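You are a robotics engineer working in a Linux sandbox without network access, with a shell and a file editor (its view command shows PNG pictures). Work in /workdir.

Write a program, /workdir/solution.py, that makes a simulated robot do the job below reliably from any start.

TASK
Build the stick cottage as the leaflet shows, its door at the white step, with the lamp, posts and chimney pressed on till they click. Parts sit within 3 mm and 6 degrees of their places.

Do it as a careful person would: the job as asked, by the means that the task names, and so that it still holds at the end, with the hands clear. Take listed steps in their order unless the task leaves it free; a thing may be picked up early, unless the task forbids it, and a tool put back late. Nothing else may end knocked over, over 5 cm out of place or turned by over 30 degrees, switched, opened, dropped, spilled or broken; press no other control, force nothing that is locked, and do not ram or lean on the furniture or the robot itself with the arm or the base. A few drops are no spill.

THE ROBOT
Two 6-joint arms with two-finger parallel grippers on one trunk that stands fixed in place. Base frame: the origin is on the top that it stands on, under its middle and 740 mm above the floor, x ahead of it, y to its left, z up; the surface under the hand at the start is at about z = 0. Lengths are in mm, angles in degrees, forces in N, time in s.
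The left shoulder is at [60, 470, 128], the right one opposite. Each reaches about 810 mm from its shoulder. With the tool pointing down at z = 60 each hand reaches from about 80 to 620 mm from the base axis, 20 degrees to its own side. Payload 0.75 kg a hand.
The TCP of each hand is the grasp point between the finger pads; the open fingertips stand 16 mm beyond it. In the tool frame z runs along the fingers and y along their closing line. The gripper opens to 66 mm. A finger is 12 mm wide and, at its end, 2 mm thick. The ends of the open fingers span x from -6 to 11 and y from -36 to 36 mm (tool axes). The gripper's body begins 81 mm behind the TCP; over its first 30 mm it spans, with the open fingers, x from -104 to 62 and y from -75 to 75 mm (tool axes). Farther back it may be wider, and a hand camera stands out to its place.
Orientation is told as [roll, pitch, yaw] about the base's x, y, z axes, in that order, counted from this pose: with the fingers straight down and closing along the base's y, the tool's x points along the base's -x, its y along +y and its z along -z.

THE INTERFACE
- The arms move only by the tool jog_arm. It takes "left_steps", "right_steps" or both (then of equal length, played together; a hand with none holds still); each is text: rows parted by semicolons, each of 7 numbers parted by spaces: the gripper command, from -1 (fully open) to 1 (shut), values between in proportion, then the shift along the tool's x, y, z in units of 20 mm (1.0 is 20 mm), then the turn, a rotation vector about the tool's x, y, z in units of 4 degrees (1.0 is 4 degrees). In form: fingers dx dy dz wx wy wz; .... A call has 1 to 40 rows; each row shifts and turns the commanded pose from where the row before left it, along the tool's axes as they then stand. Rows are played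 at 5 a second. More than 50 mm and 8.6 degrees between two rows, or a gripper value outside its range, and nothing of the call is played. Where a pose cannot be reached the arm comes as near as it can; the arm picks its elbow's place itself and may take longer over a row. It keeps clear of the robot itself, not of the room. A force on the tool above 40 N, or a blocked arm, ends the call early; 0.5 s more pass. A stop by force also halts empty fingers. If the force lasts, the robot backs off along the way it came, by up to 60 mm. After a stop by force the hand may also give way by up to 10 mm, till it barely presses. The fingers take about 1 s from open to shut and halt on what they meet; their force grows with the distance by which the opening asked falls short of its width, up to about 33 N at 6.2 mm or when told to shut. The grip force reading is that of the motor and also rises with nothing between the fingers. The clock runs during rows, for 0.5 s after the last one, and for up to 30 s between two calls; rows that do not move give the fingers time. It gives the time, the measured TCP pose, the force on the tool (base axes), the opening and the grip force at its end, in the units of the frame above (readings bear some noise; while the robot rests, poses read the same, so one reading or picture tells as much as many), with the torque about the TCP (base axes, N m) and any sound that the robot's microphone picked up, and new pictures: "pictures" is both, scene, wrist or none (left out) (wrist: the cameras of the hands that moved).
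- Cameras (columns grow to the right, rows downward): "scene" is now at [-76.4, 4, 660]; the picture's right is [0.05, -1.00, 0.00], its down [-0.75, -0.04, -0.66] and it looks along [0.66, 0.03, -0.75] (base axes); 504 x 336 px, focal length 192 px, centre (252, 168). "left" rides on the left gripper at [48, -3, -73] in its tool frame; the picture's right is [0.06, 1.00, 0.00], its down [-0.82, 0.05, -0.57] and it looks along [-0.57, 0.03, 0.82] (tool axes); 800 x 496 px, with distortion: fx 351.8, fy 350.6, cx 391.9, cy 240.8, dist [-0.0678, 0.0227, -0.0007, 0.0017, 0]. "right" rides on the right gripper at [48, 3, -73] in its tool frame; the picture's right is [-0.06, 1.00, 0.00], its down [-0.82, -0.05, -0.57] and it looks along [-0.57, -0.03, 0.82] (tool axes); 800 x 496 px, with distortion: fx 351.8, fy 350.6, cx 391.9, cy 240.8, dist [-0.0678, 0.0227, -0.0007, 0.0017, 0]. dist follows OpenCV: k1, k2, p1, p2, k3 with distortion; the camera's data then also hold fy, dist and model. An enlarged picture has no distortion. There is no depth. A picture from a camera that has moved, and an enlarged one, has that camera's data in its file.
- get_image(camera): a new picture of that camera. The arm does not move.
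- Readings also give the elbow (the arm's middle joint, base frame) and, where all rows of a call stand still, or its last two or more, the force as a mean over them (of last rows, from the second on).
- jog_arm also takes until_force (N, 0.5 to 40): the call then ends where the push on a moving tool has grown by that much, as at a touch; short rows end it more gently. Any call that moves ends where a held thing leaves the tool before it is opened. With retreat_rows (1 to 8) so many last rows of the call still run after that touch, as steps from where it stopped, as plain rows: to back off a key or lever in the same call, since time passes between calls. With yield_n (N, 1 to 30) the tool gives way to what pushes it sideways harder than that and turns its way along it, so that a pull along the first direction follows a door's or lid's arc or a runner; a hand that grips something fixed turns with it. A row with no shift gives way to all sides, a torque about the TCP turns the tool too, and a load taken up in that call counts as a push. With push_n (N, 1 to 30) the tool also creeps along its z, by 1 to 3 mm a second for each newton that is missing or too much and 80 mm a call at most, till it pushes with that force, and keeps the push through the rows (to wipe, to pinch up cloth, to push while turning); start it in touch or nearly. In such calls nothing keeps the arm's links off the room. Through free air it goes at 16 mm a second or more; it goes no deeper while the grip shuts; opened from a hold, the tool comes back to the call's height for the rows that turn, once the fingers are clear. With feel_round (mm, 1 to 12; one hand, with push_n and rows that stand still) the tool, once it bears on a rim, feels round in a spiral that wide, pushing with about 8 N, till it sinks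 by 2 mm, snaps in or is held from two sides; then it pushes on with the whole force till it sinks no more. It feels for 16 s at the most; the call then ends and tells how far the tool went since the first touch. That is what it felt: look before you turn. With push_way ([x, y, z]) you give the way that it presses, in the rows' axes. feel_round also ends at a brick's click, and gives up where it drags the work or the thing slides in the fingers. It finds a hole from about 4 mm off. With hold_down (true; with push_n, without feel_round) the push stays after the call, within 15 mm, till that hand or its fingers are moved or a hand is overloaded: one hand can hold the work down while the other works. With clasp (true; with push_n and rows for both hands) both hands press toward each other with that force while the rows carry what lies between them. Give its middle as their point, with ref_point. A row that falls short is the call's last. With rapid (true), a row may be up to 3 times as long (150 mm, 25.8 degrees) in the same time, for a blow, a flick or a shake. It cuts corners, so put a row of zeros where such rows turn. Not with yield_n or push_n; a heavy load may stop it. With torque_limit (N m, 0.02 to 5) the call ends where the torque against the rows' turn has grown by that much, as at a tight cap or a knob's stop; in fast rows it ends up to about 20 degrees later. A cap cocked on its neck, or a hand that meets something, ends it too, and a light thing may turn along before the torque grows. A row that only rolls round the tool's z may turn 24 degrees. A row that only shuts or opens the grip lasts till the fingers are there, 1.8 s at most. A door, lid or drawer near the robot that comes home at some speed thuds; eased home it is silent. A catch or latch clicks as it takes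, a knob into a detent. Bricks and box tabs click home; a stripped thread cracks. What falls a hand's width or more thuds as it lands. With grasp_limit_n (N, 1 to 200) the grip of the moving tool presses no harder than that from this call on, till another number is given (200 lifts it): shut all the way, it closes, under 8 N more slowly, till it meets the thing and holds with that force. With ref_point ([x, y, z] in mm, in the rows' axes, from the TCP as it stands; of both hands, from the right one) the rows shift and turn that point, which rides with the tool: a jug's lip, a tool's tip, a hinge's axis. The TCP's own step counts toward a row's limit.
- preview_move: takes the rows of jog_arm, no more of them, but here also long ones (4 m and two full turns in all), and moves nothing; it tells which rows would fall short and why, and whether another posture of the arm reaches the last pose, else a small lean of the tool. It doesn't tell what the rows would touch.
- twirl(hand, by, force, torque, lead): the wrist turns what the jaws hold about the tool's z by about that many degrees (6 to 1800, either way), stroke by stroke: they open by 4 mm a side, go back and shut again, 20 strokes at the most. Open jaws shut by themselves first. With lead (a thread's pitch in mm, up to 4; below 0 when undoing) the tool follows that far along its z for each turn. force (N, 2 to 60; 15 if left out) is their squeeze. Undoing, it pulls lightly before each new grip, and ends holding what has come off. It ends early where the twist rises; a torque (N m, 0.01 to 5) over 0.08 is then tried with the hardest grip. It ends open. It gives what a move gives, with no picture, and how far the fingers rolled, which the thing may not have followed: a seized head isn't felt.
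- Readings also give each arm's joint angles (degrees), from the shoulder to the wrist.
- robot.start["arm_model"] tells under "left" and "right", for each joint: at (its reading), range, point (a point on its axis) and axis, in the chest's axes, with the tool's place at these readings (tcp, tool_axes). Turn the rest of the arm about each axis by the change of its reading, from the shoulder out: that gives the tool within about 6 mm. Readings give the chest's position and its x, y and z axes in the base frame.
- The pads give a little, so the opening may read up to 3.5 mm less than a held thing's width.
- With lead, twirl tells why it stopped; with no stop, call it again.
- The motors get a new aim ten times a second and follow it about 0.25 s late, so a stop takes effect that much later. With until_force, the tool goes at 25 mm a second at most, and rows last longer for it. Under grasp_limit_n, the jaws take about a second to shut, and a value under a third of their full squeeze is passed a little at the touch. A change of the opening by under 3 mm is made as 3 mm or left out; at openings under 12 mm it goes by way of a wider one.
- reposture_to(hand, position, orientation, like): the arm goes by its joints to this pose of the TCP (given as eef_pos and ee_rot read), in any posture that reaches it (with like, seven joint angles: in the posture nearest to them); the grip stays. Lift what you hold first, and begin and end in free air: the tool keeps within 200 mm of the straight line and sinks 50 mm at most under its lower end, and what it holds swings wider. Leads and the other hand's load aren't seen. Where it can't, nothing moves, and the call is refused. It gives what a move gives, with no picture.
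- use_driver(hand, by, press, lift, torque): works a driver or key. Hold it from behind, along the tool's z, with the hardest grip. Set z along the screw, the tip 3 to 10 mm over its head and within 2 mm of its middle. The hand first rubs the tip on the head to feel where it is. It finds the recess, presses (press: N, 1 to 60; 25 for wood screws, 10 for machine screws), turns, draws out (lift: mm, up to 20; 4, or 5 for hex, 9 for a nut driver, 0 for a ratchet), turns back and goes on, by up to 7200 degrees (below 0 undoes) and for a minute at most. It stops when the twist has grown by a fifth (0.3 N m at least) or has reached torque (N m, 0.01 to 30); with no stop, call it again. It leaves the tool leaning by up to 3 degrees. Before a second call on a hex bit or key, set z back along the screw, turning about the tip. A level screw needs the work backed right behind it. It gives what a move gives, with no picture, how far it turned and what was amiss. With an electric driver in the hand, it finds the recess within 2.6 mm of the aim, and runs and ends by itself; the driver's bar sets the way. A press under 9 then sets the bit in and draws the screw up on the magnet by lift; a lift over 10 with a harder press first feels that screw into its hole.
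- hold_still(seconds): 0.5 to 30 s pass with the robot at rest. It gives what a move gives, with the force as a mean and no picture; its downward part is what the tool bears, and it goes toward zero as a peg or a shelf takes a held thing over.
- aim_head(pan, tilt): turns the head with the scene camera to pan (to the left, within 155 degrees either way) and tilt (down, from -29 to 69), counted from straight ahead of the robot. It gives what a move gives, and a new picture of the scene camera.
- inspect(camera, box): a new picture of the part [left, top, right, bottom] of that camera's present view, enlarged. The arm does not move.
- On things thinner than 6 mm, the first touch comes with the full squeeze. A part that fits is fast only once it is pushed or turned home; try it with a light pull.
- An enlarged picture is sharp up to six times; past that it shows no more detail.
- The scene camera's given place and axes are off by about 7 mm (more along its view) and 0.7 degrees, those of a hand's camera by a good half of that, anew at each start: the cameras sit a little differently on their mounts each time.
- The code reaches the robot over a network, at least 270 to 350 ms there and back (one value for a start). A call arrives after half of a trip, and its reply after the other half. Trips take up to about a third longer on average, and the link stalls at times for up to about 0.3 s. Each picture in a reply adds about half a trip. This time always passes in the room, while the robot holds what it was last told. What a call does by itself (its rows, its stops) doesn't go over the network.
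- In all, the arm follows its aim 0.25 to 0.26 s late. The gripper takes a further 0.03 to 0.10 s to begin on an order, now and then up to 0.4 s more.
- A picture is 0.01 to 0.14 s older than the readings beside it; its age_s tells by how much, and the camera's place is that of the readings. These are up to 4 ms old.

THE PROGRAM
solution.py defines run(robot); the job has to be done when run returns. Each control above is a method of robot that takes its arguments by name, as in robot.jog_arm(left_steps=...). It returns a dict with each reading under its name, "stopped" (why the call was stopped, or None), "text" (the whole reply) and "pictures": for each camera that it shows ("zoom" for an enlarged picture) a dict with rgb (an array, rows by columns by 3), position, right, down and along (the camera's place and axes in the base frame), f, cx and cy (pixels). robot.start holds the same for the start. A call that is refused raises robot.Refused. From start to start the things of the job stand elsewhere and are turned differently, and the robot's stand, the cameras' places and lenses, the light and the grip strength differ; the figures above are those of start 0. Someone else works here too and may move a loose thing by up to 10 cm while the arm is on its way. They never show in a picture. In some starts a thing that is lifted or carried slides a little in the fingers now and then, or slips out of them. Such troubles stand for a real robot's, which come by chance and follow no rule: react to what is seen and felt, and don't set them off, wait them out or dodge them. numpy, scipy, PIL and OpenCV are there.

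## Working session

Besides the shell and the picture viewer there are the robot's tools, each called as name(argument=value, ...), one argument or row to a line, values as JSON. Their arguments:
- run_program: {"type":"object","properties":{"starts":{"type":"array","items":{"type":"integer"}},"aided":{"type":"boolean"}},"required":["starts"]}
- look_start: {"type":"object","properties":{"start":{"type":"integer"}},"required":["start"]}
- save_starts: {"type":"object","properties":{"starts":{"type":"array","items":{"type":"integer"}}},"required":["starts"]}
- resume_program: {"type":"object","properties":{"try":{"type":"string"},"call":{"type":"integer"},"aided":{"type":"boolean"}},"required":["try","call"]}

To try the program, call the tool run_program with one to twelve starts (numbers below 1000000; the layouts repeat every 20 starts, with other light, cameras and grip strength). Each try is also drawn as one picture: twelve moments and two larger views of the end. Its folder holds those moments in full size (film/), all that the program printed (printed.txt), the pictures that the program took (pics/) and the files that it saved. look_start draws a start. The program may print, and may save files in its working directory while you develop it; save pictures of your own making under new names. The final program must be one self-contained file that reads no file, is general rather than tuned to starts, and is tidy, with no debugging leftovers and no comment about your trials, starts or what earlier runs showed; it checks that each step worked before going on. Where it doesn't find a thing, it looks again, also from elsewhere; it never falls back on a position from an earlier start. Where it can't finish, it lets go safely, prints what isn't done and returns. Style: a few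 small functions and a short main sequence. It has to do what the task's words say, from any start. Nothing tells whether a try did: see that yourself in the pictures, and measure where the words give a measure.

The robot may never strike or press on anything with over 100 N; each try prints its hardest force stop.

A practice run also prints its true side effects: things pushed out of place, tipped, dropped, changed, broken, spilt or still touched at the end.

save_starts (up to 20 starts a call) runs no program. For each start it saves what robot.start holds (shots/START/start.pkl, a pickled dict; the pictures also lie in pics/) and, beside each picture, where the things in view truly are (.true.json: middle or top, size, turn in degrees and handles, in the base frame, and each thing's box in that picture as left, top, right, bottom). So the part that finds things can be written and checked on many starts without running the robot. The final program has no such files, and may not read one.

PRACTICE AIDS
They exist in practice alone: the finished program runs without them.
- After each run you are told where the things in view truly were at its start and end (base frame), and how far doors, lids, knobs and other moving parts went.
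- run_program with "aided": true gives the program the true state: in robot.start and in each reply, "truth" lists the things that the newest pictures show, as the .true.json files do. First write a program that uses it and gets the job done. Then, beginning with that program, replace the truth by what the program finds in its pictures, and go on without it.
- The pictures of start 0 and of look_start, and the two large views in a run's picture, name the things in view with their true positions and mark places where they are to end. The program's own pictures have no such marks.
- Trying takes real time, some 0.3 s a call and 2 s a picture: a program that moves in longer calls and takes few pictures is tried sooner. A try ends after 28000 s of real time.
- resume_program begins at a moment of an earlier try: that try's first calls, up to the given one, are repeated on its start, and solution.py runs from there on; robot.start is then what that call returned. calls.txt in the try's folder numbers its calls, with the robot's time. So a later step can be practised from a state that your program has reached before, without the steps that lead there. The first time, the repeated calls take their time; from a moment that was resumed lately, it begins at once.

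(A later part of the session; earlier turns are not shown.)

```bash
cd /workdir && cat dev/p3_vision.py
```

```text
# ---------------------------------------------------------------- vision

class View:
    """A picture with its lens; pose is the camera's place in the board's frame once that is known."""

    def __init__(self, picture, pose=None):
        self.rgb = np.asarray(picture["rgb"], np.float32)
        self.focal = picture["f"]
        self.lens = np.array([[self.focal, 0, picture["cx"]],
                              [0, picture.get("fy", self.focal), picture["cy"]], [0, 0, 1]], float)
        self.dist = np.array(picture.get("dist", np.zeros(5)), float)
        axes = np.array([picture["right"], picture["down"], picture["along"]]).T
        self.read = frame(Rotation.from_matrix(axes).as_matrix(), picture["position"])
        self.pose = self.read if pose is None else pose
        red, _, blue = cv2.split(cv2.GaussianBlur(self.rgb, (0, 0), 1.5))
        blueness = np.where(red < 200, np.log((blue + 8) / (red + 8)), -1)
        self.warmth = np.percentile(blueness, 98.5) - blueness
        self.blue = self.warmth < 0.15
        soft = cv2.GaussianBlur(np.sqrt(self.rgb + 10), (0, 0), 0.8)
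        self.slopes = [cv2.Scharr(soft, -1, *axis) / 32 for axis in ((1, 0), (0, 1))]

    def pixels(self, points):
        """Where points of the board's frame show; those out of view lie far off the picture."""
        p = moved(inv(self.pose), points)
        x, y = np.clip(p[:, :2] / np.maximum(p[:, 2:], 1e-3), -1.6, 1.6).T
        k1, k2, p1, p2, k3 = self.dist
        r = x * x + y * y
        gain = 1 + r * (k1 + r * (k2 + r * k3))
        bent = np.c_[x * gain + 2 * p1 * x * y + p2 * (r + 2 * x * x), y * gain + p1 * (r + 2 * y * y) + 2 * p2 * x * y]
        return bent * np.diag(self.lens)[:2] + self.lens[:2, 2]

    def rays(self, pixels):
        """Lines of sight in the camera's axes."""
        flat = cv2.undistortPointsIter(np.asarray(pixels, float).reshape(-1, 1, 2), self.lens, self.dist,
                                       None, None, (cv2.TERM_CRITERIA_COUNT, 12, 0)).reshape(-1, 2)
        return np.c_[flat, np.ones(len(flat))]

    def on_level(self, pixels, z):
        """The points at height z that show at these pixels."""
        ways = self.rays(pixels) @ self.pose[:3, :3].T
        return self.pose[:3, 3] + ways * (z - self.pose[2, 3]) / np.minimum(ways[:, 2:], -1e-3)

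    def samples(self, spacing):
        """Points at the board's height that show at evenly spread pixels, and how far their colour is from its blue."""
        rows, columns = np.mgrid[:self.rgb.shape[0]:spacing, :self.rgb.shape[1]:spacing].reshape(2, -1)
        return self.on_level(np.c_[columns, rows], BOARD_TOP), self.warmth[rows, columns]

    def inside(self, pixels, border=4):
        return ((pixels > border) & (pixels < np.array(self.rgb.shape[1::-1]) - 1 - border)).all(1)


def grid_pieces(view):
    """Pieces of the printed grid: rays to their points, the piece of each point, and the board axis
    that it runs along."""
    width = 1.4
    x = np.arange(-6, 7)
    bell = np.exp(-x * x / 2 / width ** 2) / (width * np.sqrt(2 * np.pi))
    kernels = [bell, bell * x / width ** 2, bell * (x * x - bell @ (x * x)) / width ** 4]
    grey = np.log(view.rgb.mean(2) + 10)
    gx, gy, xx, yy, xy = [cv2.sepFilter2D(grey, -1, kernels[i], kernels[j])
                          for i, j in ((1, 0), (0, 1), (2, 0), (0, 2), (1, 1))]
    unevenness = np.hypot((xx - yy) / 2, xy)
    ridge = np.maximum(unevenness - (xx + yy) / 2, 1e-9)
    angle = np.arctan2(2 * xy, xx - yy) / 2
    offset = (gy * np.cos(angle) - gx * np.sin(angle)) / ridge
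    board = cv2.erode(view.blue.astype(np.uint8), np.ones((7, 7)), borderValue=0) > 0
    if board.sum() < 3000:
        return None
    line = board & (abs(offset) < 0.55) & (ridge > 0.4 * np.percentile(ridge[board], 95)) & (unevenness > 0.35 * ridge)
    rows, columns = np.nonzero(line)
    tangent = np.c_[np.cos(angle[line]), np.sin(angle[line])]
    pixels = np.c_[columns, rows] + tangent[:, ::-1] * [-1, 1] * offset[line][:, None]
    rays = view.rays(pixels)
    normals = np.cross(rays, view.rays(pixels + tangent)) @ view.pose[:3, :3].T
    along = (abs(normals[:, 1]) < abs(normals[:, 0])).astype(int)
    piece = np.zeros(len(rays), int)
    for axis in (0, 1):
        spots = rows[along == axis], columns[along == axis]
        mask = np.zeros(line.shape, np.uint8)
        mask[spots] = 1
        piece[along == axis] = 2 * cv2.connectedComponents(cv2.dilate(mask, np.ones((2, 2))))[1][spots] + axis
    long = np.bincount(piece)[piece] >= 10
    return (rays[long], np.unique(piece[long], return_inverse=True)[1], along[long]) if long.sum() > 200 else None


def lock_on_grid(pose, rays, piece, along):
    """A rough camera pose, up to whole cells: its turn from the lines' directions, its height from their
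    spacing and its place from their phase."""
    pose = pose.copy()
    moments = np.zeros((piece.max() + 1, 3, 3))
    np.add.at(moments, piece, rays[:, :, None] * rays[:, None, :])
    spread, axes = np.linalg.eigh(moments)
    ways = np.eye(3)[along[np.unique(piece, return_index=True)[1]]]
    trust = np.minimum(spread[:, 1] / np.percentile(spread[:, 1], 80), 1)
    for scale in (0.2, 0.15, 0.1, 0.07, 0.05, 0.03, 0.03, 0.02, 0.02):
        normals = axes[:, :, 0] @ pose[:3, :3].T
        miss, slope = (normals * ways).sum(1), np.cross(normals, ways)
        weighted = slope.T * trust / (1 + (miss / scale) ** 2) ** 2
        turn = np.linalg.solve(weighted @ slope + 1e-3 * np.eye(3), -weighted @ miss)
        pose[:3, :3] = Rotation.from_rotvec(turn).as_matrix() @ pose[:3, :3]
    some = slice(None, None, len(rays) // 500 + 1)
    heights = (pose[2, 3] - BOARD_TOP) * np.linspace(0.85, 1.15, 61)
    found = []
    for tilt in np.mgrid[-3:4, -2:3].reshape(2, -1).T * 0.8:
        tilted = shifted(pose, np.r_[0, 0, 0, tilt, 0])
        sights = rays[some] @ tilted[:3, :3].T
        spots = (sights * np.eye(3)[1 - along[some]]).sum(1) / -sights[:, 2]
        waves = np.exp(2j * np.pi / GRID_PITCH * heights[:, None] * spots) @ np.eye(2)[1 - along[some]]
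        peak = abs(waves).sum(1).argmax()
        tilted[2, 3] = BOARD_TOP + heights[peak]
        tilted[:2, 3] += wrapped(GRID_PHASE - np.angle(waves[peak]) / 2 / np.pi * GRID_PITCH - pose[:2, 3])
        found.append((tilted, abs(waves[peak]).sum()))
    return best(found)[0]


def wrapped(length):
    return (length + GRID_PITCH / 2) % GRID_PITCH - GRID_PITCH / 2


def settle_on_grid(pose, rays, along, focal):
    """The camera pose near this one that puts the points on the grid, the share of them that it does, and
    its covariance (mm and degrees, in the board's axes)."""
    across = np.eye(3)[1 - along]
    for scale in (5, 4, 3, 2, 1.5, 1, 1, 0.7, 0.7, 0.7):
        sights = rays @ pose[:3, :3].T
        depth = (BOARD_TOP - pose[2, 3]) / sights[:, 2]
        spots = sights * depth[:, None]
        slope = across - np.outer((sights * across).sum(1) / sights[:, 2], [0, 0, 1])
        in_pixels = focal / depth / norm(slope, axis=1)
        miss = wrapped(((spots + pose[:3, 3]) * across).sum(1) - GRID_PHASE[1 - along]) * in_pixels
        slope = np.c_[slope, np.radians(np.cross(spots, slope))] * in_pixels[:, None]
        weighted = slope.T / (1 + (miss / scale) ** 2) ** 2
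        spread = inv(weighted @ slope + 1e-3 * np.eye(6))
        pose = shifted(pose, -spread @ weighted @ miss)
    share = min(np.mean(abs(miss[along == axis]) < 1) if (along == axis).sum() > 40 else 0 for axis in (0, 1))
    return pose, share, 10 * spread


def cover(eye, spots, things, margin=0):
    """Which lines of sight these things, grown by margin, stand in."""
    return np.any([shape.hides(pose, eye, spots, margin) for shape, pose in things], axis=0)


def right_cell(view, things):
    """The shift by whole cells after which the blue in the picture lies where the board should be bare."""
    spots, warmth = view.samples(14)

    def wrongly_blue(shift):
        bare = spots[warmth < 0.15] + shift
        return np.sum((abs(bare[:, :2]) > BOARD_HALF).any(1) | cover(view.pose[:3, 3] + shift, bare, things)) + norm(shift) / 5

    return min((np.array([i, j, 0]) * GRID_PITCH for i in range(-2, 3) for j in range(-2, 3)), key=wrongly_blue)


def locate(view, things=None):
    """Corrects the camera's pose by the grid and gives its covariance, or None if the grid isn't made out.
    With things to go by, the pose may be some cells off beforehand."""
    pieces = grid_pieces(view)
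    if pieces is None:
        return None
    rays, _, along = pieces
    pose, share, spread = settle_on_grid(view.pose, rays, along, view.focal)
    if things or share < 0.8:
        pose, share, spread = settle_on_grid(lock_on_grid(view.pose, *pieces), rays, along, view.focal)
    view.share = share  #dbg
    if share < 0.8 or norm(step(view.pose, pose)[3:]) > 12:
        return None
    view.pose = pose
    if things:
        view.pose = at(*right_cell(view, things)) @ pose
    return spread


def enlarge(robot, camera, view, centre, radius):
    """An enlarged picture of the surroundings of a point, from the camera that took this view."""
    half = radius * view.focal / norm(centre - view.pose[:3, 3])
    size = np.array(view.rgb.shape[1::-1])
    half = np.minimum(half * size / size[1], size / 2)
    middle = np.clip(view.pixels([centre])[0], half, size - half)
    box = [int(edge) for edge in (*(middle - half), *(middle + half))]
    return View(robot.inspect(camera=camera, box=box)["pictures"]["zoom"], view.pose)


def edge_marks(view, shape, pose, pivot, others, reach):
    """For each visible edge point: how it moves across its edge (pixels per mm and degree about the pivot),
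    and the offsets and strengths of the picture's edges that lie within reach (mm) of it."""
    points, eye = moved(pose, shape.points), view.pose[:3, 3]
    pixels = view.pixels(points)
    tangent = view.pixels(moved(pose, shape.points + shape.tangents)) - pixels
    scale = view.focal / norm(points - eye, axis=1)
    seen = view.inside(pixels) & (norm(tangent, axis=1) > 0.12 * scale) & ~shape.hides(pose, eye, points)
    for other, place in others:
        seen &= ~other.hides(place, eye, points)
    if not seen.any():
        return np.zeros((0, 6)), np.zeros((0, 6)), np.zeros((0, 6))
    points, pixels, tangent = points[seen], pixels[seen], tangent[seen] / norm(tangent[seen], axis=1)[:, None]
    normal = tangent[:, ::-1] * [-1, 1]
    slope = np.array([((view.pixels(moved(pivot @ twist(0.1 * unit) @ inv(pivot), points)) - pixels) * normal).sum(1) / 0.1
                      for unit in np.eye(6)]).T
    span = int(np.clip(reach * scale[seen].mean(), 5, 40))
    path = (pixels[:, None] + np.arange(-span, span + 1)[:, None] * normal[:, None]).astype(np.float32)
    gx, gy = [cv2.remap(s, path[..., 0], path[..., 1], cv2.INTER_LINEAR) for s in view.slopes]
    across, lengthwise = [norm(gx * d[:, :1, None] + gy * d[:, 1:, None], axis=2) for d in (normal, tangent)]
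    before, here, after = across[:, :-2], across[:, 1:-1], across[:, 2:]
    strength = np.maximum(here - 1.5 * lengthwise[:, 1:-1] - 0.05, 0) * ((here > before) & (here >= after))
    offset = np.arange(1 - span, span) + (before - after) / np.minimum(2 * (before - 2 * here + after), -1e-6)
    strongest = np.argsort(-strength, axis=1)[:, :6]
    strength = np.take_along_axis(strength, strongest, 1)
    return slope, np.take_along_axis(offset, strongest, 1).clip(-span, span), strength / (strength + 0.4)


def fit(shape, pose, doubt, views, others=(), pivot=np.eye(4)):
    """Fits the shape's edges to the views. doubt is how far it may lie from pose (mm and degrees, along the
    axes of pivot, a frame on the shape). Gives the pose, and the share of its edges that were found there."""
    doubt, change, share = np.array(doubt, float), np.zeros(6), 0
    first = pose
    for tries, widths in ((80, (5, 3.5, 2.5, 1.8, 1.3, 1, 1)), (1, (1.5, 1, 0.8, 0.8)), (1, (1, 0.7, 0.7))):
        reach = 2 + (tries > 1) * 2 * (doubt[:3].max() + doubt[3:].max() / 2)
        marks = [edge_marks(view, shape, pose, pose @ pivot, others, reach) for view in views]
        slope, offset, strength = map(np.vstack, zip(*marks))
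        if len(slope) < 12:
            return first, 0
        trials = np.random.default_rng(0).normal(size=(tries, 6)) * doubt * np.linspace(0, 1.3, tries)[:, None]
        for width in widths:
            match = strength * np.exp(-0.5 * ((offset - (trials @ slope.T)[..., None]) / width) ** 2)
            total = match.sum(2) + 0.08
            weighted = slope.T * (match.sum(2) / total)[:, None] * 0.3 / width ** 2
            pull = ((match * offset).sum(2) / total) @ slope * 0.3 / width ** 2 - change / doubt ** 2
            trials = np.linalg.solve(weighted @ slope + np.diag(doubt ** -2), pull[..., None])[..., 0]
        winner = (0.3 * np.log(total).sum(1) - 0.5 * (((trials + change) / doubt) ** 2).sum(1)).argmax()
        change, share = change + trials[winner], np.mean(total[winner] > 0.2)
        pose = pose @ pivot @ twist(trials[winner]) @ inv(pivot)
    return pose, share


def best(fits):
    """Of poses with their scores, the pair that scores highest."""
    return max(fits, key=lambda each: each[1], default=(None, 0))


def evidence(view, others, spacing):
    """Spots on the board with 1 where something that is none of the others hides it, and -1 where it is bare."""
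    spots, warmth = view.samples(spacing)
    unknown = (abs(spots[:, :2]) < BOARD_HALF - 4).all(1) & ~cover(view.pose[:3, 3], spots, others, 2.5)
    return spots, np.where(warmth < 0.15, -1, unknown & (warmth > 0.42))


def misfit(view, shape, pose, others):
    """The share of the picture around the shape that doesn't go with its outline."""
    spots, sign = evidence(view, others, 5)
    inner, outer, near = [shape.hides(pose, view.pose[:3, 3], spots, margin) for margin in (-1.5, 1.5, 8)]
    return np.sum(inner & (sign < 0) | near & ~outer & (sign > 0)) / max(np.sum(near & (sign != 0)), 1)


def search(view, shape, poses, others):
    """Slides the shape's outline in each of the poses over what the others don't account for. Gives the poses
    shifted to where they cover most of it."""
    spacing = 2
    spots, sign = evidence(view, others, spacing)
    size = -(-np.array(view.rgb.shape[:2]) // spacing)
    found = []
    for pose in poses:
        for _ in range(2):
            outline = shape.hides(pose, view.pose[:3, 3], spots).reshape(size).astype(np.float32)
            match = fftconvolve(sign.reshape(size), outline[::-1, ::-1])
            shift = (np.unravel_index(match.argmax(), match.shape) - size + 1)[::-1] * spacing
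            middle = moved(pose, shape.corners.mean(0))
            pose = at(*view.on_level(view.pixels([middle]) + shift, middle[2])[0] - middle) @ pose
        found.append((pose, match.max()))
    return [pose for pose, score in found if score > max(0.85 * best(found)[1], 10)]
```

```bash
cd /workdir && cat dev/p4_hand.py dev/hooks.py
```

```text
# ---------------------------------------------------------------- arms

JOINTS = [0, 1, 3, 4, 5, 6]
SAG = np.array([0, 0.8, 0.6, 0, 0, 0])
STIFFNESS = np.array([80, 265, 227, 45, 60, 14])
FIRST_DOUBT = np.r_[2, 0.7, 0.7, 3, 3, 3, 15, 15, 2, 0.3, 0.3, 0.5, 1.5, 1.5, 1.5, 0.3, 0.3, 0.3]
LED = np.array([0, 1, 0, 0, 0, 0])
DOWN = frame(np.diag([-1, 1, -1]))
TIP = at(3.3, 0, 16.4)
WIDE = 66


class Trouble(Exception):
    """The job can't go on."""


class Setback(Trouble):
    """Something isn't where it was thought to be; a new look may help."""


def finger_solids(opening, length):
    t, w = length / 37.5, opening / 2
    rims = (-5, 5, w, w + 1.5, 0), (-5 - 12 * t, 5 + 7.6 * t, w + 3 * t, w + 1.5 + 15.8 * t, -length)
    return [[[(x0, side * y0, z), (x1, side * y0, z), (x1, side * y1, z), (x0, side * y1, z)] for x0, x1, y0, y1, z in rims]
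            for side in (-1, 1)]


@cache
def gripper(opening):
    """Fingers, slides, body and camera, in the frame of the point between the fingertips."""
    slides = [block(-30, 23, side * (opening / 2 + 3), side * (opening / 2 + 33), -98, -55) for side in (-1, 1)]
    return Shape(*finger_solids(opening, 60), *slides, block(-107, 59, -75, 75, -130, -98), block(30, 65, -22, 22, -120, -94), spacing=5)


class Chain:
    """The kinematics of one arm, up to the point between the fingertips, in the base frame."""

    def __init__(self, model, chest):
        self.zero, self.range, self.point, self.axis = [np.array(model[key], float)[JOINTS]
                                                        for key in ("at", "range", "point", "axis")]
        self.point += chest
        self.axis /= norm(self.axis, axis=1)[:, None]
        axes = Rotation.from_matrix(np.transpose(model["tool_axes"])).as_matrix()
        self.tip = frame(axes, np.add(model["tcp"], chest)) @ TIP

    def forward(self, angles):
        """The pose, and how it changes with each joint."""
        pose, axes, points = np.eye(4), [], []
        turns = Rotation.from_rotvec(self.axis * (angles - self.zero)[:, None], degrees=True).as_matrix()
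        for axis, point, turn in zip(self.axis, self.point, turns):
            axes.append(pose[:3, :3] @ axis)
            points.append(moved(pose, point))
            pose = pose @ frame(turn, point - turn @ point)
        pose = pose @ self.tip
        return pose, np.radians(np.c_[np.cross(axes, pose[:3, 3] - points), axes].T)

    def solve(self, goal, angles):
        """The joint angles near these that reach the goal, or None."""
        for _ in range(25):
            pose, slope = self.forward(angles)
            miss = np.r_[goal[:3, 3] - pose[:3, 3], Rotation.from_matrix(goal[:3, :3] @ pose[:3, :3].T).as_rotvec()]
            change = np.linalg.lstsq(slope, miss, rcond=None)[0]
            angles = (angles + change / max(1, abs(change).max() / 30)).clip(*self.range.T)
            if abs(change).max() < 0.01:
                return angles
        return None


def eased(count):
    t = np.arange(1, count + 1) / count
    return t - np.sin(2 * np.pi * t) / 4 / np.pi


def rows_for(way, mm, degrees):
    return int(np.ceil(max(norm(way[:3]) / mm, norm(way[3:]) / degrees, 0.01)))


class Hand:
    """One arm with its camera. Its pose is that of the fingertips, in the board's frame. The errors of its
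    joint readings, of the board's place and of the gripper's (six each) are learnt from every picture of the grid."""

    def __init__(self, robot, name, base, landmarks):
        self.robot, self.name, self.base, self.landmarks = robot, name, base, landmarks
        self.chain = Chain(robot.start["arm_model"][name], robot.start["chest position"])
        self.opening, self.heading, self.aim = WIDE, np.zeros(6), None
        self.other, self.load, self.snaps, self.pops = None, None, 0, 0
        self.errors, self.doubt, self.sightings = np.zeros(18), np.diag(FIRST_DOUBT ** 2), []
        self.note(robot.start)
        self.view = View(robot.start["pictures"][name])
        self.view.pose = inv(self.read) @ self.view.read
        shape = Shape(*finger_solids(WIDE, 37.5))
        fingers, _ = best(fit(shape, at(*shift), [3, 3, 3, 0.3, 0.3, 0.3], [self.view]) for shift in product((-5, 0, 5), repeat=3))
        self.eye = inv(fingers) @ self.view.pose

    def note(self, reply):
        self.reply, self.width = reply, reply[self.name + "_gripper_width"]
        turn = Rotation.from_euler("xyz", reply[self.name + "_ee_rot"], degrees=True).as_matrix()
        self.read = frame(turn, reply[self.name + "_eef_pos"]) @ DOWN @ TIP
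        joints = np.array(reply[self.name + "_joint angles"])[JOINTS]
        finer = self.chain.solve(self.read, joints)
        self.angles = joints if finer is None else finer

    @property
    def pose(self):
        return self.pose_at(self.angles)

    @property
    def slack(self):
        """How far friction lets each joint trail its aim."""
        return np.array([0.3, 0.0013 * norm(self.read[:2, 3] - self.chain.point[1, :2]), 0.33, 0.15, 0.2, 0.33])

    def pose_at(self, angles, more_error=0):
        errors = self.errors + more_error
        return twist(errors[6:12]) @ self.base @ self.chain.forward(angles + errors[:6])[0] @ twist(errors[12:])

    def angles_for(self, pose, near=None):
        """The joint angles for a pose, near the given ones or else in the usual posture. None if out of reach."""
        pose = inv(twist(self.errors[6:12]) @ self.base) @ pose @ inv(twist(self.errors[12:]))
        if near is None:
            x, y = pose[:2, 3] - self.chain.point[1, :2]
            waist, yaw = np.degrees([np.arctan2(y, x), np.arctan2(-pose[1, 0], -pose[0, 0])]) * self.chain.axis[0, 2]
            near = np.array([waist, 20, 70, 0, 90, (waist - yaw + 180) % 360 - 180])
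        angles = self.chain.solve(pose, near + self.errors[:6])
        return None if angles is None else angles - self.errors[:6]

    def elbow_at(self, pose):
        """How far the elbow is bent with the hand at this pose; below zero if the arm doesn't reach it well."""
        angles = self.angles_for(pose)
        return -1 if angles is None or abs(angles[5]) > 150 or abs(angles[4]) < 15 else angles[2]

    def raised(self, angles, z):
        """The joint angles with the fingertips taken up to z; at full stretch the shoulder alone does that."""
        pose = self.pose_at(angles)
        rise = max(z - pose[2, 3], 0)
        upright = self.angles_for(at(z=rise) @ pose, angles)
        if upright is not None and upright[2] > 30:
            return upright
        return angles - np.eye(6)[1] * rise / abs(self.chain.forward(angles)[1][2, 1])

    def look(self):
        """A picture of the hand's camera. While its place may be half a cell off, the landmarks tell the cell."""
        camera = self.pose @ self.eye
        slope = np.array([apart(camera, self.pose_at(self.angles, 0.01 * unit) @ self.eye) for unit in np.eye(18)]).T / 0.01
        unsure = np.diag(slope @ self.doubt @ slope.T)[:2].max() > 2 ** 2
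        self.view = View(self.robot.get_image(camera=self.name)["pictures"][self.name], camera)
        spread = locate(self.view, self.landmarks() if unsure else None)
        if spread is None: print('      no grid', self.name)  #dbg
        if spread is not None:
            miss, seen = apart(camera, self.view.pose), self.view.pose  #dbg
            self.sightings.insert(0, (self.angles, self.view.pose, slope, inv(spread + np.diag([0.1] * 3 + [0.03] * 3) ** 2)))
            self.learn()
            if unsure or norm(miss[:3]) > 1.5: print('      look', self.name, unsure, miss, apart(self.pose @ self.eye, seen))  #dbg
        self.view.pose = self.pose @ self.eye
        return self.view

    def learn(self):
        """Fits the errors to the camera's places so far. Old ones count for less, and odd ones for little."""
        for _ in range(6):
            normal, pull = np.diag(FIRST_DOUBT ** -2), -self.errors / FIRST_DOUBT ** 2
            for age, (angles, seen, slope, weight) in enumerate(self.sightings):
                miss = apart(self.pose_at(angles) @ self.eye, seen)
                weighted = slope.T @ weight / (1 + miss @ weight @ miss / 30) / (1 + age)
                normal, pull = normal + weighted @ slope, pull + weighted @ miss
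            self.doubt = inv(normal)
            self.errors = self.errors + self.doubt @ pull
            if pull @ self.doubt @ pull < 1:
                break

    def play(self, steps):
        rows = [np.r_[1 - 2 * self.opening / WIDE, s[:3] / 20, s[3:] / 4] for s in steps]
        text = "; ".join(" ".join(f"{value:.5f}" for value in row) for row in rows)
        reply = self.robot.jog_arm(**{self.name + "_steps": text})
        self.note(reply)
        self.other.note(reply)
        self.snaps += reply["text"].count("snap")
        self.pops += reply["text"].count("pop")
        if reply['stopped'] or 'heard' in reply['text']: print('      !!', reply['time'], reply['stopped'], [l for l in reply['text'].split('\n') if 'heard' in l], 'w', self.width)  #dbg

    def grip(self, opening):
        self.opening = opening
        self.play([np.zeros(6)] * 3)

    def drive(self, aims):
        """Plays the changes between these aims of the joints. False if it was stopped."""
        poses = [self.chain.forward(aim - SAG)[0] @ inv(TIP) for aim in aims]
        self.aim, steps = aims[-1], []
        for start, end in zip(poses, poses[1:]):
            way = step(start, end)
            count = rows_for(way, 45, 8)
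            steps += [step(twist(way * i / count), twist(way * (i + 1) / count)) for i in range(count)]
        steps += [np.zeros(6)] * 2
        for first in range(0, len(steps), 40):
            self.play(steps[first:first + 40])
            if self.reply["stopped"]:
                return False
        return True

    def follow(self, path):
        """Moves through these joint angles. A joint that turns is led by its slack; one that doesn't is eased,
        or it would creep."""
        slack = self.slack
        turned, aims = self.angles, [self.angles + slack * self.heading]
        self.heading = self.heading * (abs(np.array(path) - turned).max(0) > 0.06)
        for angles in path:
            moving = abs(angles - turned) > 0.06
            self.heading, turned = np.where(moving, np.sign(angles - turned), self.heading), np.where(moving, angles, turned)
            aims.append(angles + slack * self.heading)
        if not self.drive(aims):
            raise Setback(f"the {self.name} arm was stopped on its way")

    def swing(self, *stops):
        """Moves by the joints through these angles."""
        path = [self.angles]
        for end in stops:
            start = path[-1]
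            path += [start + (end - start) * t for t in eased(rows_for(step(self.pose_at(start), self.pose_at(end)), 25, 5))]
        self.follow(path[1:])

    def path(self, poses):
        path = [self.angles]
        for pose in poses:
            path.append(self.angles_for(pose, path[-1]))
            if path[-1] is None:
                raise Trouble(f"the {self.name} arm does not reach that far")
        return path[1:]

    def go(self, *goals, pace):
        """Moves along straight lines, by about pace mm or degrees a row."""
        poses = [self.pose]
        for goal in goals:
            start, way = poses[-1], step(poses[-1], goal)
            poses += [start @ twist(way * t) for t in eased(rows_for(way, pace, pace))]
        self.follow(self.path(poses[1:]))

    def come_in(self, goal, way):
        """Backs off and eases in to the goal along way, every joint from the side that it will go on from.
        Friction then leaves the same error each time, which a second call takes out."""
        end, back = self.path([goal, at(*-12 * np.array(way)) @ goal])
        back = back - end
        aside = np.where(back > 0.3, 0.7, -0.7)
        out = [self.angles + back / 2, end + back + aside / 2, end + back + aside, end + back + aside]
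        self.follow(out + [end + back * t ** 1.6 + aside * max(1.25 * t - 0.25, 0) ** 1.6 for t in np.linspace(0.9, 0, 10)])

    def wriggle(self, goal, degrees):
        """Goes slowly to the goal while the wrist circles, so that what touches the edge of a hole slips in."""
        start, way, share = self.pose, step(self.pose, goal), np.linspace(0, 1, 37)[1:]
        circles = np.exp(9j * np.pi * share) * degrees * np.minimum(8 * np.minimum(share, 1 - share), 1)
        self.follow(self.path(start @ twist(way * t) for t in share) + np.c_[circles.real, circles.imag] @ np.eye(6)[3:5])

    def push(self, forces, point):
        """Bends the joints' springs so that a point of the hand pushes with each of these forces (N) in turn."""
        pose, slope = self.chain.forward(self.angles + self.errors[:6])
        slope = slope[:3] + np.cross(slope[3:].T, pose[:3, :3] @ point).T
        bend = np.degrees(np.degrees(slope) / 1000 / STIFFNESS)
        lead = np.outer(np.sign(np.array(forces)[:, 2]), np.sign(bend[2]) * self.slack * LED)
        self.heading = np.zeros(6)
        self.drive([self.aim, *(self.angles + lead + np.array(forces) @ bend)])

    def press(self, force, point):
        """A short push straight down; a long one would let things creep sideways."""
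        self.push([(0, 0, -force * share) for share in (0.3, 0.7, 1, 1, 1, 0.4, 0)], point)

    def stir(self, force, point):
        """Pulls to all sides in turn while pushing down lightly."""
        turn = np.linspace(0, 4 * np.pi, 17)
        size = force * np.minimum(turn, turn[::-1]).clip(0, 1)
        self.push(np.c_[size * np.cos(turn), size * np.sin(turn), np.full(17, -3)], point)


# ---------------------------------------------------------------- dev hooks
import pickle
np.set_printoptions(precision=2, suppress=True, linewidth=200)
LOG = []
def overlay(view,items,others=(),scale=1,crop=None,size=None):
    I=cv2.resize(view.rgb.astype(np.uint8),None,fx=scale,fy=scale,interpolation=cv2.INTER_CUBIC); allp=[]
    for (shape,pose),col in zip(items,[(0,255,0),(255,0,255),(0,255,255),(255,255,0)]*6):
        P=moved(pose,shape.points); eye=view.pose[:3,3]; ok=~shape.hides(pose,eye,P)
        for o,pl in others: ok&=~o.hides(pl,eye,P)
        px=view.pixels(P); ok&=view.inside(px); allp.append(px[ok])
        for u in px[ok]: cv2.circle(I,tuple(int(round(x)) for x in ((u+.5)*scale-.5)*16),int(14*max(1,scale/2.5)),col,-1,cv2.LINE_AA,4)
    if crop and len(allp[0]):
        lo,hi=allp[0].min(0),allp[0].max(0); c=(lo+hi)/2*scale; r=max(hi-lo)*scale/2+crop*scale
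        I=cv2.getRectSubPix(I,(int(2*r),int(2*r)),tuple(float(x) for x in c))
    if size: I=cv2.resize(I,(size,int(size*I.shape[0]/I.shape[1])),interpolation=cv2.INTER_AREA)
    return I
def snap(name,I): cv2.imwrite(name+'.png',I[...,::-1])
def six(p): return step(np.eye(4),p)
def state(tag,h):
    r=h.reply; extra=[l for l in r['text'].split('\n') if not l.startswith(('left_','right_','time','chest','head')) and 'joints allow' not in l]
    print(f"{tag} t={r['time']} {six(h.pose)[:3]} rot {six(h.pose@inv(DOWN))[3:]} F {r[h.name+'_contact_force']} w {h.width} g {r[h.name+'_grasp_force']} elbow {h.angles[2]:.0f}",r['stopped'] or '',' | '.join(extra)[:300])
VERBOSE = False
COUNT = [0]
def keep(name, views, items, others=()):
    COUNT[0] += 1
    I = [overlay(v, items, others) for v in views]
    I = [cv2.resize(i, (int(i.shape[1] * 496 / i.shape[0]), 496)) for i in I]
    cv2.imwrite(f'k{COUNT[0]:03d}_{name.replace(" ", "_")}.jpg', np.hstack(I)[..., ::-1], [1, 88])
def dump(name, view, pose, others):
    COUNT[0] += 1
    d = {**view.__dict__, 'slopes': None, 'blue': None, 'rgb': view.rgb.astype(np.uint8)}
    pickle.dump((name, d, pose, [(s.solids, p) for s, p in others]), open(f'd{COUNT[0]:03d}_{name.replace(" ", "_")}.pkl', 'wb'))
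def truth(site, keys):
    T = site.robot.get_image(camera='scene').get('truth', [])
    print('  truth', [(t['name'], t['centre'], t['yaw'], t['tilt']) for t in T if any(k in t['name'] for k in keys)])
def pack(view):
    return {**{k: view.__dict__[k] for k in ('focal', 'lens', 'dist', 'pose')}, 'rgb': cv2.imencode('.jpg', view.rgb.astype(np.uint8), [1, 96])[1]}
SETS = []
def collect(tag, site, part, views):
    SETS.append(dict(tag=tag, name=part.name, views=[pack(v) for v in views], pose=part.pose, base=part.base.name, plot=site.plot.pose,
                     parts=[(p.name, p.pose) for p in site.parts], built=list(site.built), hands=[(h.name, round(h.width), h.pose) for h in site.hands.values()], grasp=part.grasp, hand=part.hand))
    if tag == 'final': pickle.dump(SETS, open('sets.pkl', 'wb'))
def unpack(d):
    pic = dict(rgb=cv2.imdecode(d['rgb'], 1), f=d['focal'], fy=d['lens'][1, 1], cx=d['lens'][0, 2], cy=d['lens'][1, 2], dist=d['dist'], right=[1, 0, 0], down=[0, 1, 0], along=[0, 0, 1], position=[0, 0, 0])
    return View(pic, d['pose'])
def save_state(site, tag):
    t = site.robot.hold_still(seconds=0.5)['time']
    print('  STATE', tag, t)
    pickle.dump(dict(time=t, parts={p.name: (p.pose, p.place, p.grasp, p.held) for p in site.parts}, built=list(site.built), scene=pack(site.scene),
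                     hands={n: {k: getattr(h, k) for k in ('errors', 'doubt', 'eye', 'base', 'heading', 'opening', 'snaps', 'pops', 'chain', 'name', 'sightings')} | {'chain': h.chain.__dict__} for n, h in site.hands.items()}),
                open(f'state_{tag.replace(" ", "_")}.pkl', 'wb'))
def load_state(robot, d):
    site = Site.__new__(Site); site.robot, site.parts, site.built = robot, kit(), []
    site.plot, *site.todo = site.parts
    for p in site.parts:
        if p.name in d['parts']: p.pose, p.place, p.grasp, p.held = d['parts'][p.name]
    for name, place in d['built']:
        p = next(p for p in site.todo if p.name == name); p.place = place; site.add(p)
    site.scene, site.hands, reply = unpack(d['scene']), {}, robot.hold_still(seconds=0.5)
    for n, v in d['hands'].items():
        h = site.hands[n] = Hand.__new__(Hand); h.sightings = []; h.__dict__.update(v); h.robot = robot; h.landmarks = site.things
        h.chain = Chain.__new__(Chain); h.chain.__dict__.update(v['chain']); h.note(reply); h.load = None
        if len(h.errors) == 9: h.errors = np.r_[h.errors, np.zeros(9)]; h.doubt = np.diag(FIRST_DOUBT / 3) ** 2
        h.aim = h.angles + h.slack * h.heading
    site.hands['left'].other, site.hands['right'].other = site.hands['right'], site.hands['left']
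    if site.todo and site.todo[0].held is not None: site.hands[site.todo[0].hand].load = site.todo[0]; site.todo[0].home = site.todo[0].pose
    for h in site.hands.values(): h.look()
    return site
def torques(h):
    slope = np.degrees(h.chain.forward(h.angles)[1])
    force, torque = h.reply[h.name + "_contact_force"], h.reply[h.name + "_torque"]
    torque = torque - np.cross(h.read[:3, :3] @ TIP[:3, 3] / 1000, force)
    return force @ slope[:3] / 1000 + torque @ slope[3:]
MOVES = []
_plain_play = Hand.play
def _logged_play(self, steps):
    _plain_play(self, steps)
    import sys
    f, names = sys._getframe(1), []
    while f and len(names) < 7: names.append(f.f_code.co_name); f = f.f_back
    MOVES.append((self.name, np.array(steps), self.angles, self.read, self.reply['stopped'], self.load.name if self.load else None, names, self.heading))
Hand.play = _logged_play
def save_moves(site):
    pickle.dump(dict(moves=MOVES, chains={n: h.chain.__dict__ for n, h in site.hands.items()}), open('moves.pkl', 'wb'))
    pickle.dump(SETS, open('sets.pkl', 'wb'))
```

```bash
cd /workdir && cat dev/p5_site.py
```

```text
# ---------------------------------------------------------------- the kit and the site

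class Kind:
    """How a kind of part is held and put in: the point and the width that the fingers take, how far their tips
    reach past it, the turn after which it looks the same, how deep it goes into its seat, the height under which
    the seat has surely caught it, and if it clicks."""

    def __init__(self, shape, point, width, reach, same, depth, caught, clicks=False, across=0):
        self.shape, self.width, self.depth, self.caught, self.clicks = shape, width, depth, caught, clicks
        self.turns, self.point, self.reach = range(0, 360, same), point, reach
        self.yaws = range(across, 360, min(same, 180))

    def grasp(self, yaw, lean):
        return at(*self.point, yaw) @ twist([0, 0, 0, 0, -lean, 0]) @ DOWN @ at(z=self.reach)


class Part:
    """pose is where it is, and home where it was taken from. place is where it goes, seen from the part that is
    its base. grasp is the planned pose of the fingertips on it, and held its pose as seen from them."""

    def __init__(self, name, kind, hand, start, base=None, place=None):
        self.name, self.kind, self.shape, self.hand = name, kind, kind.shape, hand
        self.pose, self.base, self.place = at(*start, BOARD_TOP), base, place
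        self.home = self.grasp = self.held = None

    @property
    def goal(self):
        return self.base.pose @ self.place


def kit():
    """The plot, and then the parts in the leaflet's order."""
    lamp = Kind(LAMP, (0, 0, 12.5), 40, 5, same=30, depth=5, caught=8, clicks=True)
    post = Kind(POST, (0, 0, 64), 16, 8, same=90, depth=10, caught=6, clicks=True)
    wall = Kind(WALL, (0, 0, 58), 4, 8, same=180, depth=70, caught=64)
    door = Kind(WALL, (0, 0, 58), 4, 8, same=360, depth=70, caught=64)
    cover = Kind(ROOF, (0, 5, 54), 6, 5, same=360, depth=7, caught=4, across=90)
    stack = Kind(CHIMNEY, (0, 0, 18), 18, 8, same=90, depth=9, caught=6.5, clicks=True)
    corners = {"back right": (45, -45), "front right": (-45, -45), "back left": (45, 45), "front left": (-45, 45)}
    plot = Part("plot", Kind(PLOT, None, 0, 0, same=360, depth=0, caught=0), None, (0, 0))
    roof = Part("roof", cover, "right", (45, -195), plot, at(0, 0, 75))
    return [plot,
            Part("lamp", lamp, "right", (-90, -150), plot, at(0, 0, 14)),
            *[Part(name + " post", post, "left", rack, plot, at(*corners[name], 4)) for name, rack in zip(corners, POST_RACKS)],
            Part("plain wall", wall, "left", WALL_RACKS[0], plot, at(45, 0, 14, -90)),
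            Part("left window wall", wall, "left", WALL_RACKS[1], plot, at(0, 45, 14)),
            Part("right window wall", wall, "right", WALL_RACKS[2], plot, at(0, -45, 14, 180)),
            Part("door wall", door, "right", WALL_RACKS[3], plot, at(-45, 0, 14, 90)),
            roof,
            Part("chimney", stack, "right", (-90, -235), roof, at(0, -31, 51))]


def find_board(scene):
    """The board's place in the base frame, roughly: the rectangle around the largest patch of blue."""
    patches = cv2.connectedComponents(cv2.dilate(scene.blue.astype(np.uint8), np.ones((15, 15))))[1] * scene.blue
    pixels = np.argwhere(patches == 1 + np.bincount(patches.ravel())[1:].argmax())[:, ::-1]
    middle, _, yaw = cv2.minAreaRect(scene.on_level(pixels, BOARD_TOP)[:, :2].astype(np.float32))
    return at(*middle, 0, (yaw + 45) % 90 - 45)


class Site:
    """What stands where on the board, and the cameras and hands around it."""

    def __init__(self, robot):
        self.robot, self.parts = robot, kit()
        self.plot, *self.todo = self.parts
        self.built = []  #dbg
        self.scene = View(robot.start["pictures"]["scene"])
        board = find_board(self.scene)
        self.scene.pose = inv(board) @ self.scene.read
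        self.hands = {name: Hand(robot, name, inv(board), self.things) for name in ("left", "right")}
        self.hands["left"].other, self.hands["right"].other = self.hands["right"], self.hands["left"]

    def survey(self):
        """Finds where the three cameras stand over the board."""
        for hand in self.hands.values():
            hand.look()
        for hand in self.hands.values():
            self.stand_by(hand)
        for radius in (150, 220, 110):
            closer = enlarge(self.robot, "scene", self.scene, self.plot.pose[:3, 3], radius)
            if locate(closer, self.things()) is not None:
                print('scene', radius, step(self.scene.pose, closer.pose))  #dbg
                self.scene.pose = closer.pose
                return
        raise Trouble("the board's grid is not made out")

    @property
    def clicks(self):
        """How many clicks have taken and not let go again."""
        return sum(hand.snaps - hand.pops for hand in self.hands.values())

    def things(self, but=None):
        return [(RACKS, at())] + [(part.shape, part.pose) for part in self.parts if part is not but]

    def grippers(self, but=None):
        return [(gripper(round(hand.width)), hand.pose) for hand in self.hands.values() if hand is not but]

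    def around(self, part):
        """All that may hide this part."""
        return self.things(part) + self.grippers()

    def gap(self, points, hand, part=None):
        """How far the points are from the board, the other hand and all things but this part."""
        return min(points[:, 2].min() - BOARD_TOP, *[shape.gap(pose, points) for shape, pose in self.things(part) + self.grippers(hand)])

    def travel(self, hand, goal):
        """Goes up, across and down to the goal, high enough to clear everything with what the hand holds."""
        points = gripper(round(hand.width)).points
        if hand.load:
            points = np.vstack([points, moved(hand.load.held, hand.load.shape.points)])
        end = hand.angles_for(goal)
        if end is None:
            raise Trouble(f"the {hand.name} arm does not reach that far")
        for z in range(90, 300, 8):
            across = np.linspace(hand.raised(hand.angles, z), hand.raised(end, z), 25)
            swept = (moved(hand.pose_at(angles), points) for angles in across)
            if all(each[:, 2].min() > 85 and self.gap(each, hand, hand.load) > 15 for each in swept):
                break
        if z > 290: print('      no clear way')  #dbg
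        hand.swing(across[0], across[-1], end)

    def stand_by(self, hand):
        """Parks a hand on its own side, from where its camera watches the plot."""
        side = 1 if hand.name == "left" else -1
        park = at(0, 280 * side, 190 if hand.load else 150, -90 * side) @ twist([0, 0, 0, 0, -20, 0]) @ DOWN
        if norm(step(hand.pose, park)) > 20:
            self.travel(hand, park)
            if hand.load:
                hand.load.pose = hand.pose @ hand.load.held
            else:
                hand.grip(WIDE)
            hand.look()

    def views(self, hand, centre):
        """Pictures of a point from the working hand, the other hand and the head."""
        hand.other.view.pose = hand.other.pose @ hand.other.eye
        return [hand.look(), enlarge(self.robot, hand.other.name, hand.other.view, centre, 95),
                enlarge(self.robot, "scene", self.scene, centre, 95)]

    def track(self, part, views):
        """Follows the plot or the roof, which slide at a touch."""
        fits = []
        for doubt in (2, 5, 8):
            fits.append(fit(part.shape, part.pose, [doubt, doubt, 0.01, 0.01, 0.01, 0.8 + doubt / 3], views, self.around(part)))
            if fits[-1][1] > 0.6:
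                break
        pose, share = best(fits)
        print('     plot', part.name, step(at(), pose)[[0, 1, 5]], len(fits), round(share, 2))  #dbg
        if share < 0.4:
            raise Setback(f"the {part.name} is not where it was")
        part.pose = level(pose, part.pose[2, 3])

    def spot(self, hand, part, doubt):
        """Measures a part that lies before the hand's camera."""
        view, others = hand.look(), self.around(part)
        pose, share = fit(part.shape, part.pose, [doubt, doubt, 0.3, 0.5, 0.5, doubt], [view], others)
        wrong = misfit(view, part.shape, pose, others)
        print('  seen', step(part.pose, pose), round(share, 2), round(wrong, 3))  #dbg
        if share < 0.4 or wrong > 0.05:
            raise Setback("it is not where it was")
        part.pose = pose
        collect('spot', self, part, [view])  #dbg

    def outlooks(self, hand, centre):
        """Wide pictures around a point: from the head, from the parked hand and from the hand above it."""
        self.stand_by(hand)
        yield enlarge(self.robot, "scene", self.scene, centre, 170)
        yield hand.look()
        self.travel(hand, at(*centre[:2] - [60, 0], 210) @ DOWN)
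        yield hand.look()

    def find(self, hand, part):
        """Looks for a part on the board around its last place."""
        home = level(part.pose, BOARD_TOP)
        turns = [home @ at(yaw=yaw) for yaw in range(0, part.kind.turns.step, 15)]
        for view in self.outlooks(hand, home[:3, 3]):
            views, others = [view, hand.look()], self.around(part)
            fits = [fit(part.shape, pose, [3, 3, 0.01, 0.01, 0.01, 5], views, others)
                    for pose in (home, *search(view, part.shape, turns, others))]
            print('  find', part.name, [(step(at(), p)[[0, 1, 5]], round(float(s), 2), round(float(misfit(view, part.shape, p, others)), 2)) for p, s in fits])  #dbg
            dump('find ' + part.name, view, home, others)  #dbg
            pose, share = best(each for each in fits if misfit(view, part.shape, each[0], others) < 0.1)
            if share > 0.45:
                part.pose = level(pose, BOARD_TOP)
                return
        raise Trouble(f"the {part.name} is not seen standing on the board")

    def add(self, part):
        """From now on the part moves with its base, unless it is to bear another."""
        self.todo.remove(part)
        self.built.append((part.name, part.place))  #dbg
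        if all(other.base is not part for other in self.todo):
            self.parts.remove(part)
            part.base.shape = Shape(*part.base.shape.solids, *[moved(part.place, solid) for solid in part.shape.solids])
```

```bash
cd /workdir && cat dev/p6_job.py
```

```text
# ---------------------------------------------------------------- the job

def plan(site, hand, part):
    """The most upright grasp with which the arm reaches the part and its place, and the place as it is then turned."""
    kind = part.kind
    for lean in range(0, 60, 5):
        found = []
        for grasp in (kind.grasp(yaw, lean) for yaw in kind.yaws):
            start = part.pose @ grasp
            if hand.elbow_at(at(z=55) @ start) < 35 or site.gap(moved(start, gripper(kind.width + 20).points), hand, part) < 4:
                continue
            for place in (part.place @ at(yaw=turn) for turn in kind.turns):
                end = part.base.pose @ place @ grasp
                elbow = hand.elbow_at(at(z=kind.depth + 16) @ end)
                if elbow >= 40 and site.gap(moved(end, gripper(kind.width + 12).points), hand, part) > 1:
                    found.append((norm(step(start, end)[3:]) / 90 + end[0, 0] + start[0, 0] / 2 - elbow / 30, grasp, place))
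        if found:
            print('=====', part.name, 'lean', lean, 't', hand.reply['time'])  #dbg
            return min(found, key=lambda each: each[0])[1:]
    raise Trouble("the arm reaches it with no grasp")


def check_grip(hand, part):
    if not max(part.kind.width - 4, 0.6) < hand.width < part.kind.width + 2:
        raise Setback("it is not in the fingers")


def descend(hand, goal, height):
    """Settles at this height over the goal, and goes straight down to it."""
    for _ in range(4):
        hand.come_in(at(z=height) @ goal, (0, 0, -1))
        miss = apart(hand.pose, goal)
        if norm(miss[:2]) < 1.2:
            break
    hand.go(at(z=miss[2]) @ hand.pose, pace=6)


def take(site, hand, part):
    """Picks the part up and notes how it sits in the fingers."""
    part.grasp, part.place = plan(site, hand, part)
    hand.grip(part.kind.width + 20)
    height = part.shape.corners[:, 2].max() - part.grasp[2, 3] + 10
    site.travel(hand, at(z=height + 10) @ part.pose @ part.grasp)
    site.spot(hand, part, 3)
    descend(hand, part.pose @ part.grasp, height)
    site.spot(hand, part, 1)
    print('  at grasp', step(part.pose @ part.grasp, hand.pose))  #dbg
    hand.grip(0)
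    check_grip(hand, part)
    part.home = part.pose
    part.pose = fit(part.shape, part.pose, [1.5, 1.5, 0.3, 1, 1, 1.5], [hand.look()], site.around(part))[0]
    hand.load, part.held = part, inv(hand.pose) @ part.pose
    print('  held', step(inv(part.grasp), part.held), 'w', hand.width)  #dbg
    hand.go(at(z=20) @ hand.pose, pace=6)


def release(hand):
    """Opens the fingers a little and draws them back."""
    hand.grip(hand.load.kind.width + 12)
    hand.load = None
    hand.go(hand.pose @ at(z=-45), pace=8)


def measure(site, hand, part, hanging=True):
    """Looks where the part's base is, and how the part has slid and turned between the flat pads."""
    check_grip(hand, part)
    part.pose = hand.pose @ part.held
    views = site.views(hand, moved(part.pose, [0, 0, 10]))
    site.track(part.base, views)
    pads = at(z=-part.kind.reach)
    slid = step(pads, part.held @ part.grasp @ pads) * [1, 0.5, 1, 0, 1, 0]
    expected = hand.pose @ pads @ twist(slid) @ inv(part.grasp @ pads)
    play, drops = (2, (0, 4, 8, 12, -4)) if hanging else (0.2, (0,))
    fits = [fit(part.shape, expected @ at(z=-drop), [play, 0.5, play, 0.6, 3, 0.6], views, site.around(part), part.grasp @ pads)
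            for drop in drops]
    part.pose, share = best((pose, share - norm(step(expected, pose)) / 300) for pose, share in fits)
    print('     held change', step(hand.pose @ part.held, part.pose), round(share, 2), len(fits))  #dbg
    keep(part.name, views, [(part.shape, part.pose), (part.base.shape, part.base.pose)], site.around(part))  #dbg
    collect('measure' if hanging else 'in', site, part, views)  #dbg
    if share < 0.35:
        raise Setback("it is not made out in the fingers")
    part.held = inv(hand.pose) @ part.pose


def off_by(hand, part):
    """How far the held part is from its place, by the arm's readings."""
    return apart(part.goal, hand.pose @ part.held)


def way_in(part):
    """The poses through which a part goes into the mouth of its seat. A wall goes in corner by corner."""
    top = part.goal @ at(z=part.kind.depth)
    if part.shape is not WALL:
        return [top @ at(z=4), top @ at(z=-7)]
    side = 1 if part.held[0, 0] > 0 else -1
    tilted = [top @ twist([side * x, 0, z, 0, side * 5, 0]) @ at(-side * 40.5) for x, z in ((39, 4), (41.2, -8))]
    return [*tilted, top @ at(z=-12)]


def line_up(site, hand, part):
    """Brings the part just over its seat, till the cameras find it there."""
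    def miss():
        return apart(hand.pose @ part.held, way_in(part)[0])

    measure(site, hand, part)
    print('   by sight  ', miss())  #dbg
    way = apart(*way_in(part)[:2])[:3]
    change = miss()
    for attempt in range(16):
        hand.come_in(shifted(hand.pose @ part.held, change) @ inv(part.held), way / norm(way))
        limit = np.array([1, 1, 3, 1.3, 1.3, 1.3]) * (0.6 + 0.03 * attempt) * (1 if part.shape in (WALL, ROOF) else 1.4)
        print('   by reading', miss())  #dbg
        if (abs(miss()) < limit).all():
            measure(site, hand, part)
            print('   by sight  ', miss())  #dbg
            if (abs(miss()) < limit).all():
                return
        change = miss() * np.where(abs(miss()) > limit, np.where(abs(miss()) > 2 * limit, 1, 0.75), [0.5, 0.5, 0.5, 0, 0, 0])
    raise Setback("the hand does not settle over its seat")


def enter(site, hand, part):
    """Lowers the lined-up part into the mouth of its seat, and stirs it if it hangs on the edge. True if it is in."""
    if part.name == 'chimney': save_state(site, 'lined')  #dbg
    first, *rest = way_in(part)
    off = at(z=first[2, 3] - part.pose[2, 3]) @ part.pose @ inv(first)
    hand.go(*[off @ pose @ inv(part.held) for pose in rest], pace=2.5)
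    print('  in', off_by(hand, part))  #dbg
    for force in (2, 3):
        if off_by(hand, part)[2] > part.kind.caught:
            hand.stir(force, part.held[:3, 3])
            print('  STIRRED', off_by(hand, part))  #dbg
    measure(site, hand, part, hanging=False)
    print('  in by sight', off_by(hand, part))  #dbg
    if part.shape is WALL:
        ends = moved(inv(part.goal) @ part.pose, [(-40.5, 0, 0), (40.5, 0, 0)])
        print('  ends', ends.ravel())  #dbg
        return abs(ends[:, 1]).max() < 2.2 and ends[:, 2].max() < part.kind.depth - 4
    return off_by(hand, part)[2] < part.kind.caught


def send_home(site, hand, part):
    """Takes the part from the mouth of its seat to the bottom. True if it is there; one that clicks has to be heard."""
    if part.shape is WALL:
        hand.go(part.goal @ at(z=1) @ inv(part.held), pace=5)
    print('  down', off_by(hand, part))  #dbg
    if not part.kind.clicks:
        return off_by(hand, part)[2] < 4
    if part.name == 'chimney': save_state(site, 'in')  #dbg
    snaps, wanted = hand.snaps, site.clicks + 1
    for force in (5, 15, 18, 21, 24, 27, 27):
        if site.clicks < wanted and norm(off_by(hand, part)[:3]) < 12:
            hand.press(force, part.held[:3, 3])
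            print('  press', force, off_by(hand, part))  #dbg
    return hand.snaps > snaps


def put(site, hand, part):
    """Carries the held part to its place, seats it and lets go."""
    site.travel(hand, at(z=12) @ way_in(part)[0] @ inv(part.held))
    for _ in range(6):
        line_up(site, hand, part)
        if enter(site, hand, part) and send_home(site, hand, part):
            part.pose = part.goal
            return release(hand)
        print('  AGAIN')  #dbg
        hand.go(at(z=part.kind.depth + 14 - off_by(hand, part)[2]) @ hand.pose, pace=4)
    raise Trouble("it does not go into its seat")


def confirm(site, hand, part):
    """Whether the part, now let go, sits at its place."""
    views = site.views(hand, moved(part.pose, [0, 0, 30]))
    site.track(part.base, views)
    pose, share = fit(part.shape, part.goal, [1.5, 1.5, 2, 1.5, 1.5, 2], views, site.around(part))
    miss = step(part.goal, pose)
    print('  FINAL', part.name, miss, round(share, 2))  #dbg
    keep(part.name + ' final', views, [(part.shape, pose), (part.base.shape, part.base.pose)], site.around(part))  #dbg
    collect('final', site, part, views)  #dbg
    if part.kind.clicks or share > 0.4 and norm(miss[:3]) < 3.5 and norm(miss[3:]) < 5:
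        part.pose = part.goal
        return True
    if share < 0.4:
        raise Setback("it is not seen at its place")
    part.pose = pose
    return False


def recover(site, hand, part):
    """After a setback: looks for the part's base if the part is still held, and else for the part."""
    try:
        check_grip(hand, part)
    except Setback:
        hand.load = None
        hand.grip(part.kind.width + 20)
    truth(site, (part.name.split()[-1], 'plot'))  #dbg
    if not hand.load:
        return site.find(hand, part)
    site.stand_by(hand)
    try:
        site.track(part.base, site.views(hand, part.base.pose[:3, 3]))
    except Setback:
        site.find(hand, site.plot)


def build_in(site, part):
    hand = site.hands[part.hand]
    site.stand_by(hand.other)
    for _ in range(5):
        try:
            if not hand.load:
                take(site, hand, part)
            put(site, hand, part)
            if confirm(site, hand, part):
                return site.add(part)
        except Setback as setback:
            print(f"Looking again, for with the {part.name} {setback}.")
            recover(site, hand, part)
    raise Trouble("it could not be put in place")


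def clear_away(site, hand):
    """Sets what the hand still holds down where it came from, and parks the hand."""
    if hand.load:
        goal = hand.load.home @ inv(hand.load.held)
        site.travel(hand, at(z=30) @ goal)
        descend(hand, goal, 18)
        release(hand)
    site.stand_by(hand)


def run(robot):
    site = Site(robot)
    try:
        site.survey()
        while site.todo:
            build_in(site, site.todo[0])
    except (Trouble, robot.Refused) as trouble:
        print(f"Stopped at the {site.todo[0].name}: {trouble}. Not built in:", ", ".join(part.name for part in site.todo))
    for hand in site.hands.values():
        with suppress(Trouble, robot.Refused):
            clear_away(site, hand)
    print('CLICKS', site.clicks, 't', hand.reply['time']); save_moves(site)  #dbg
```

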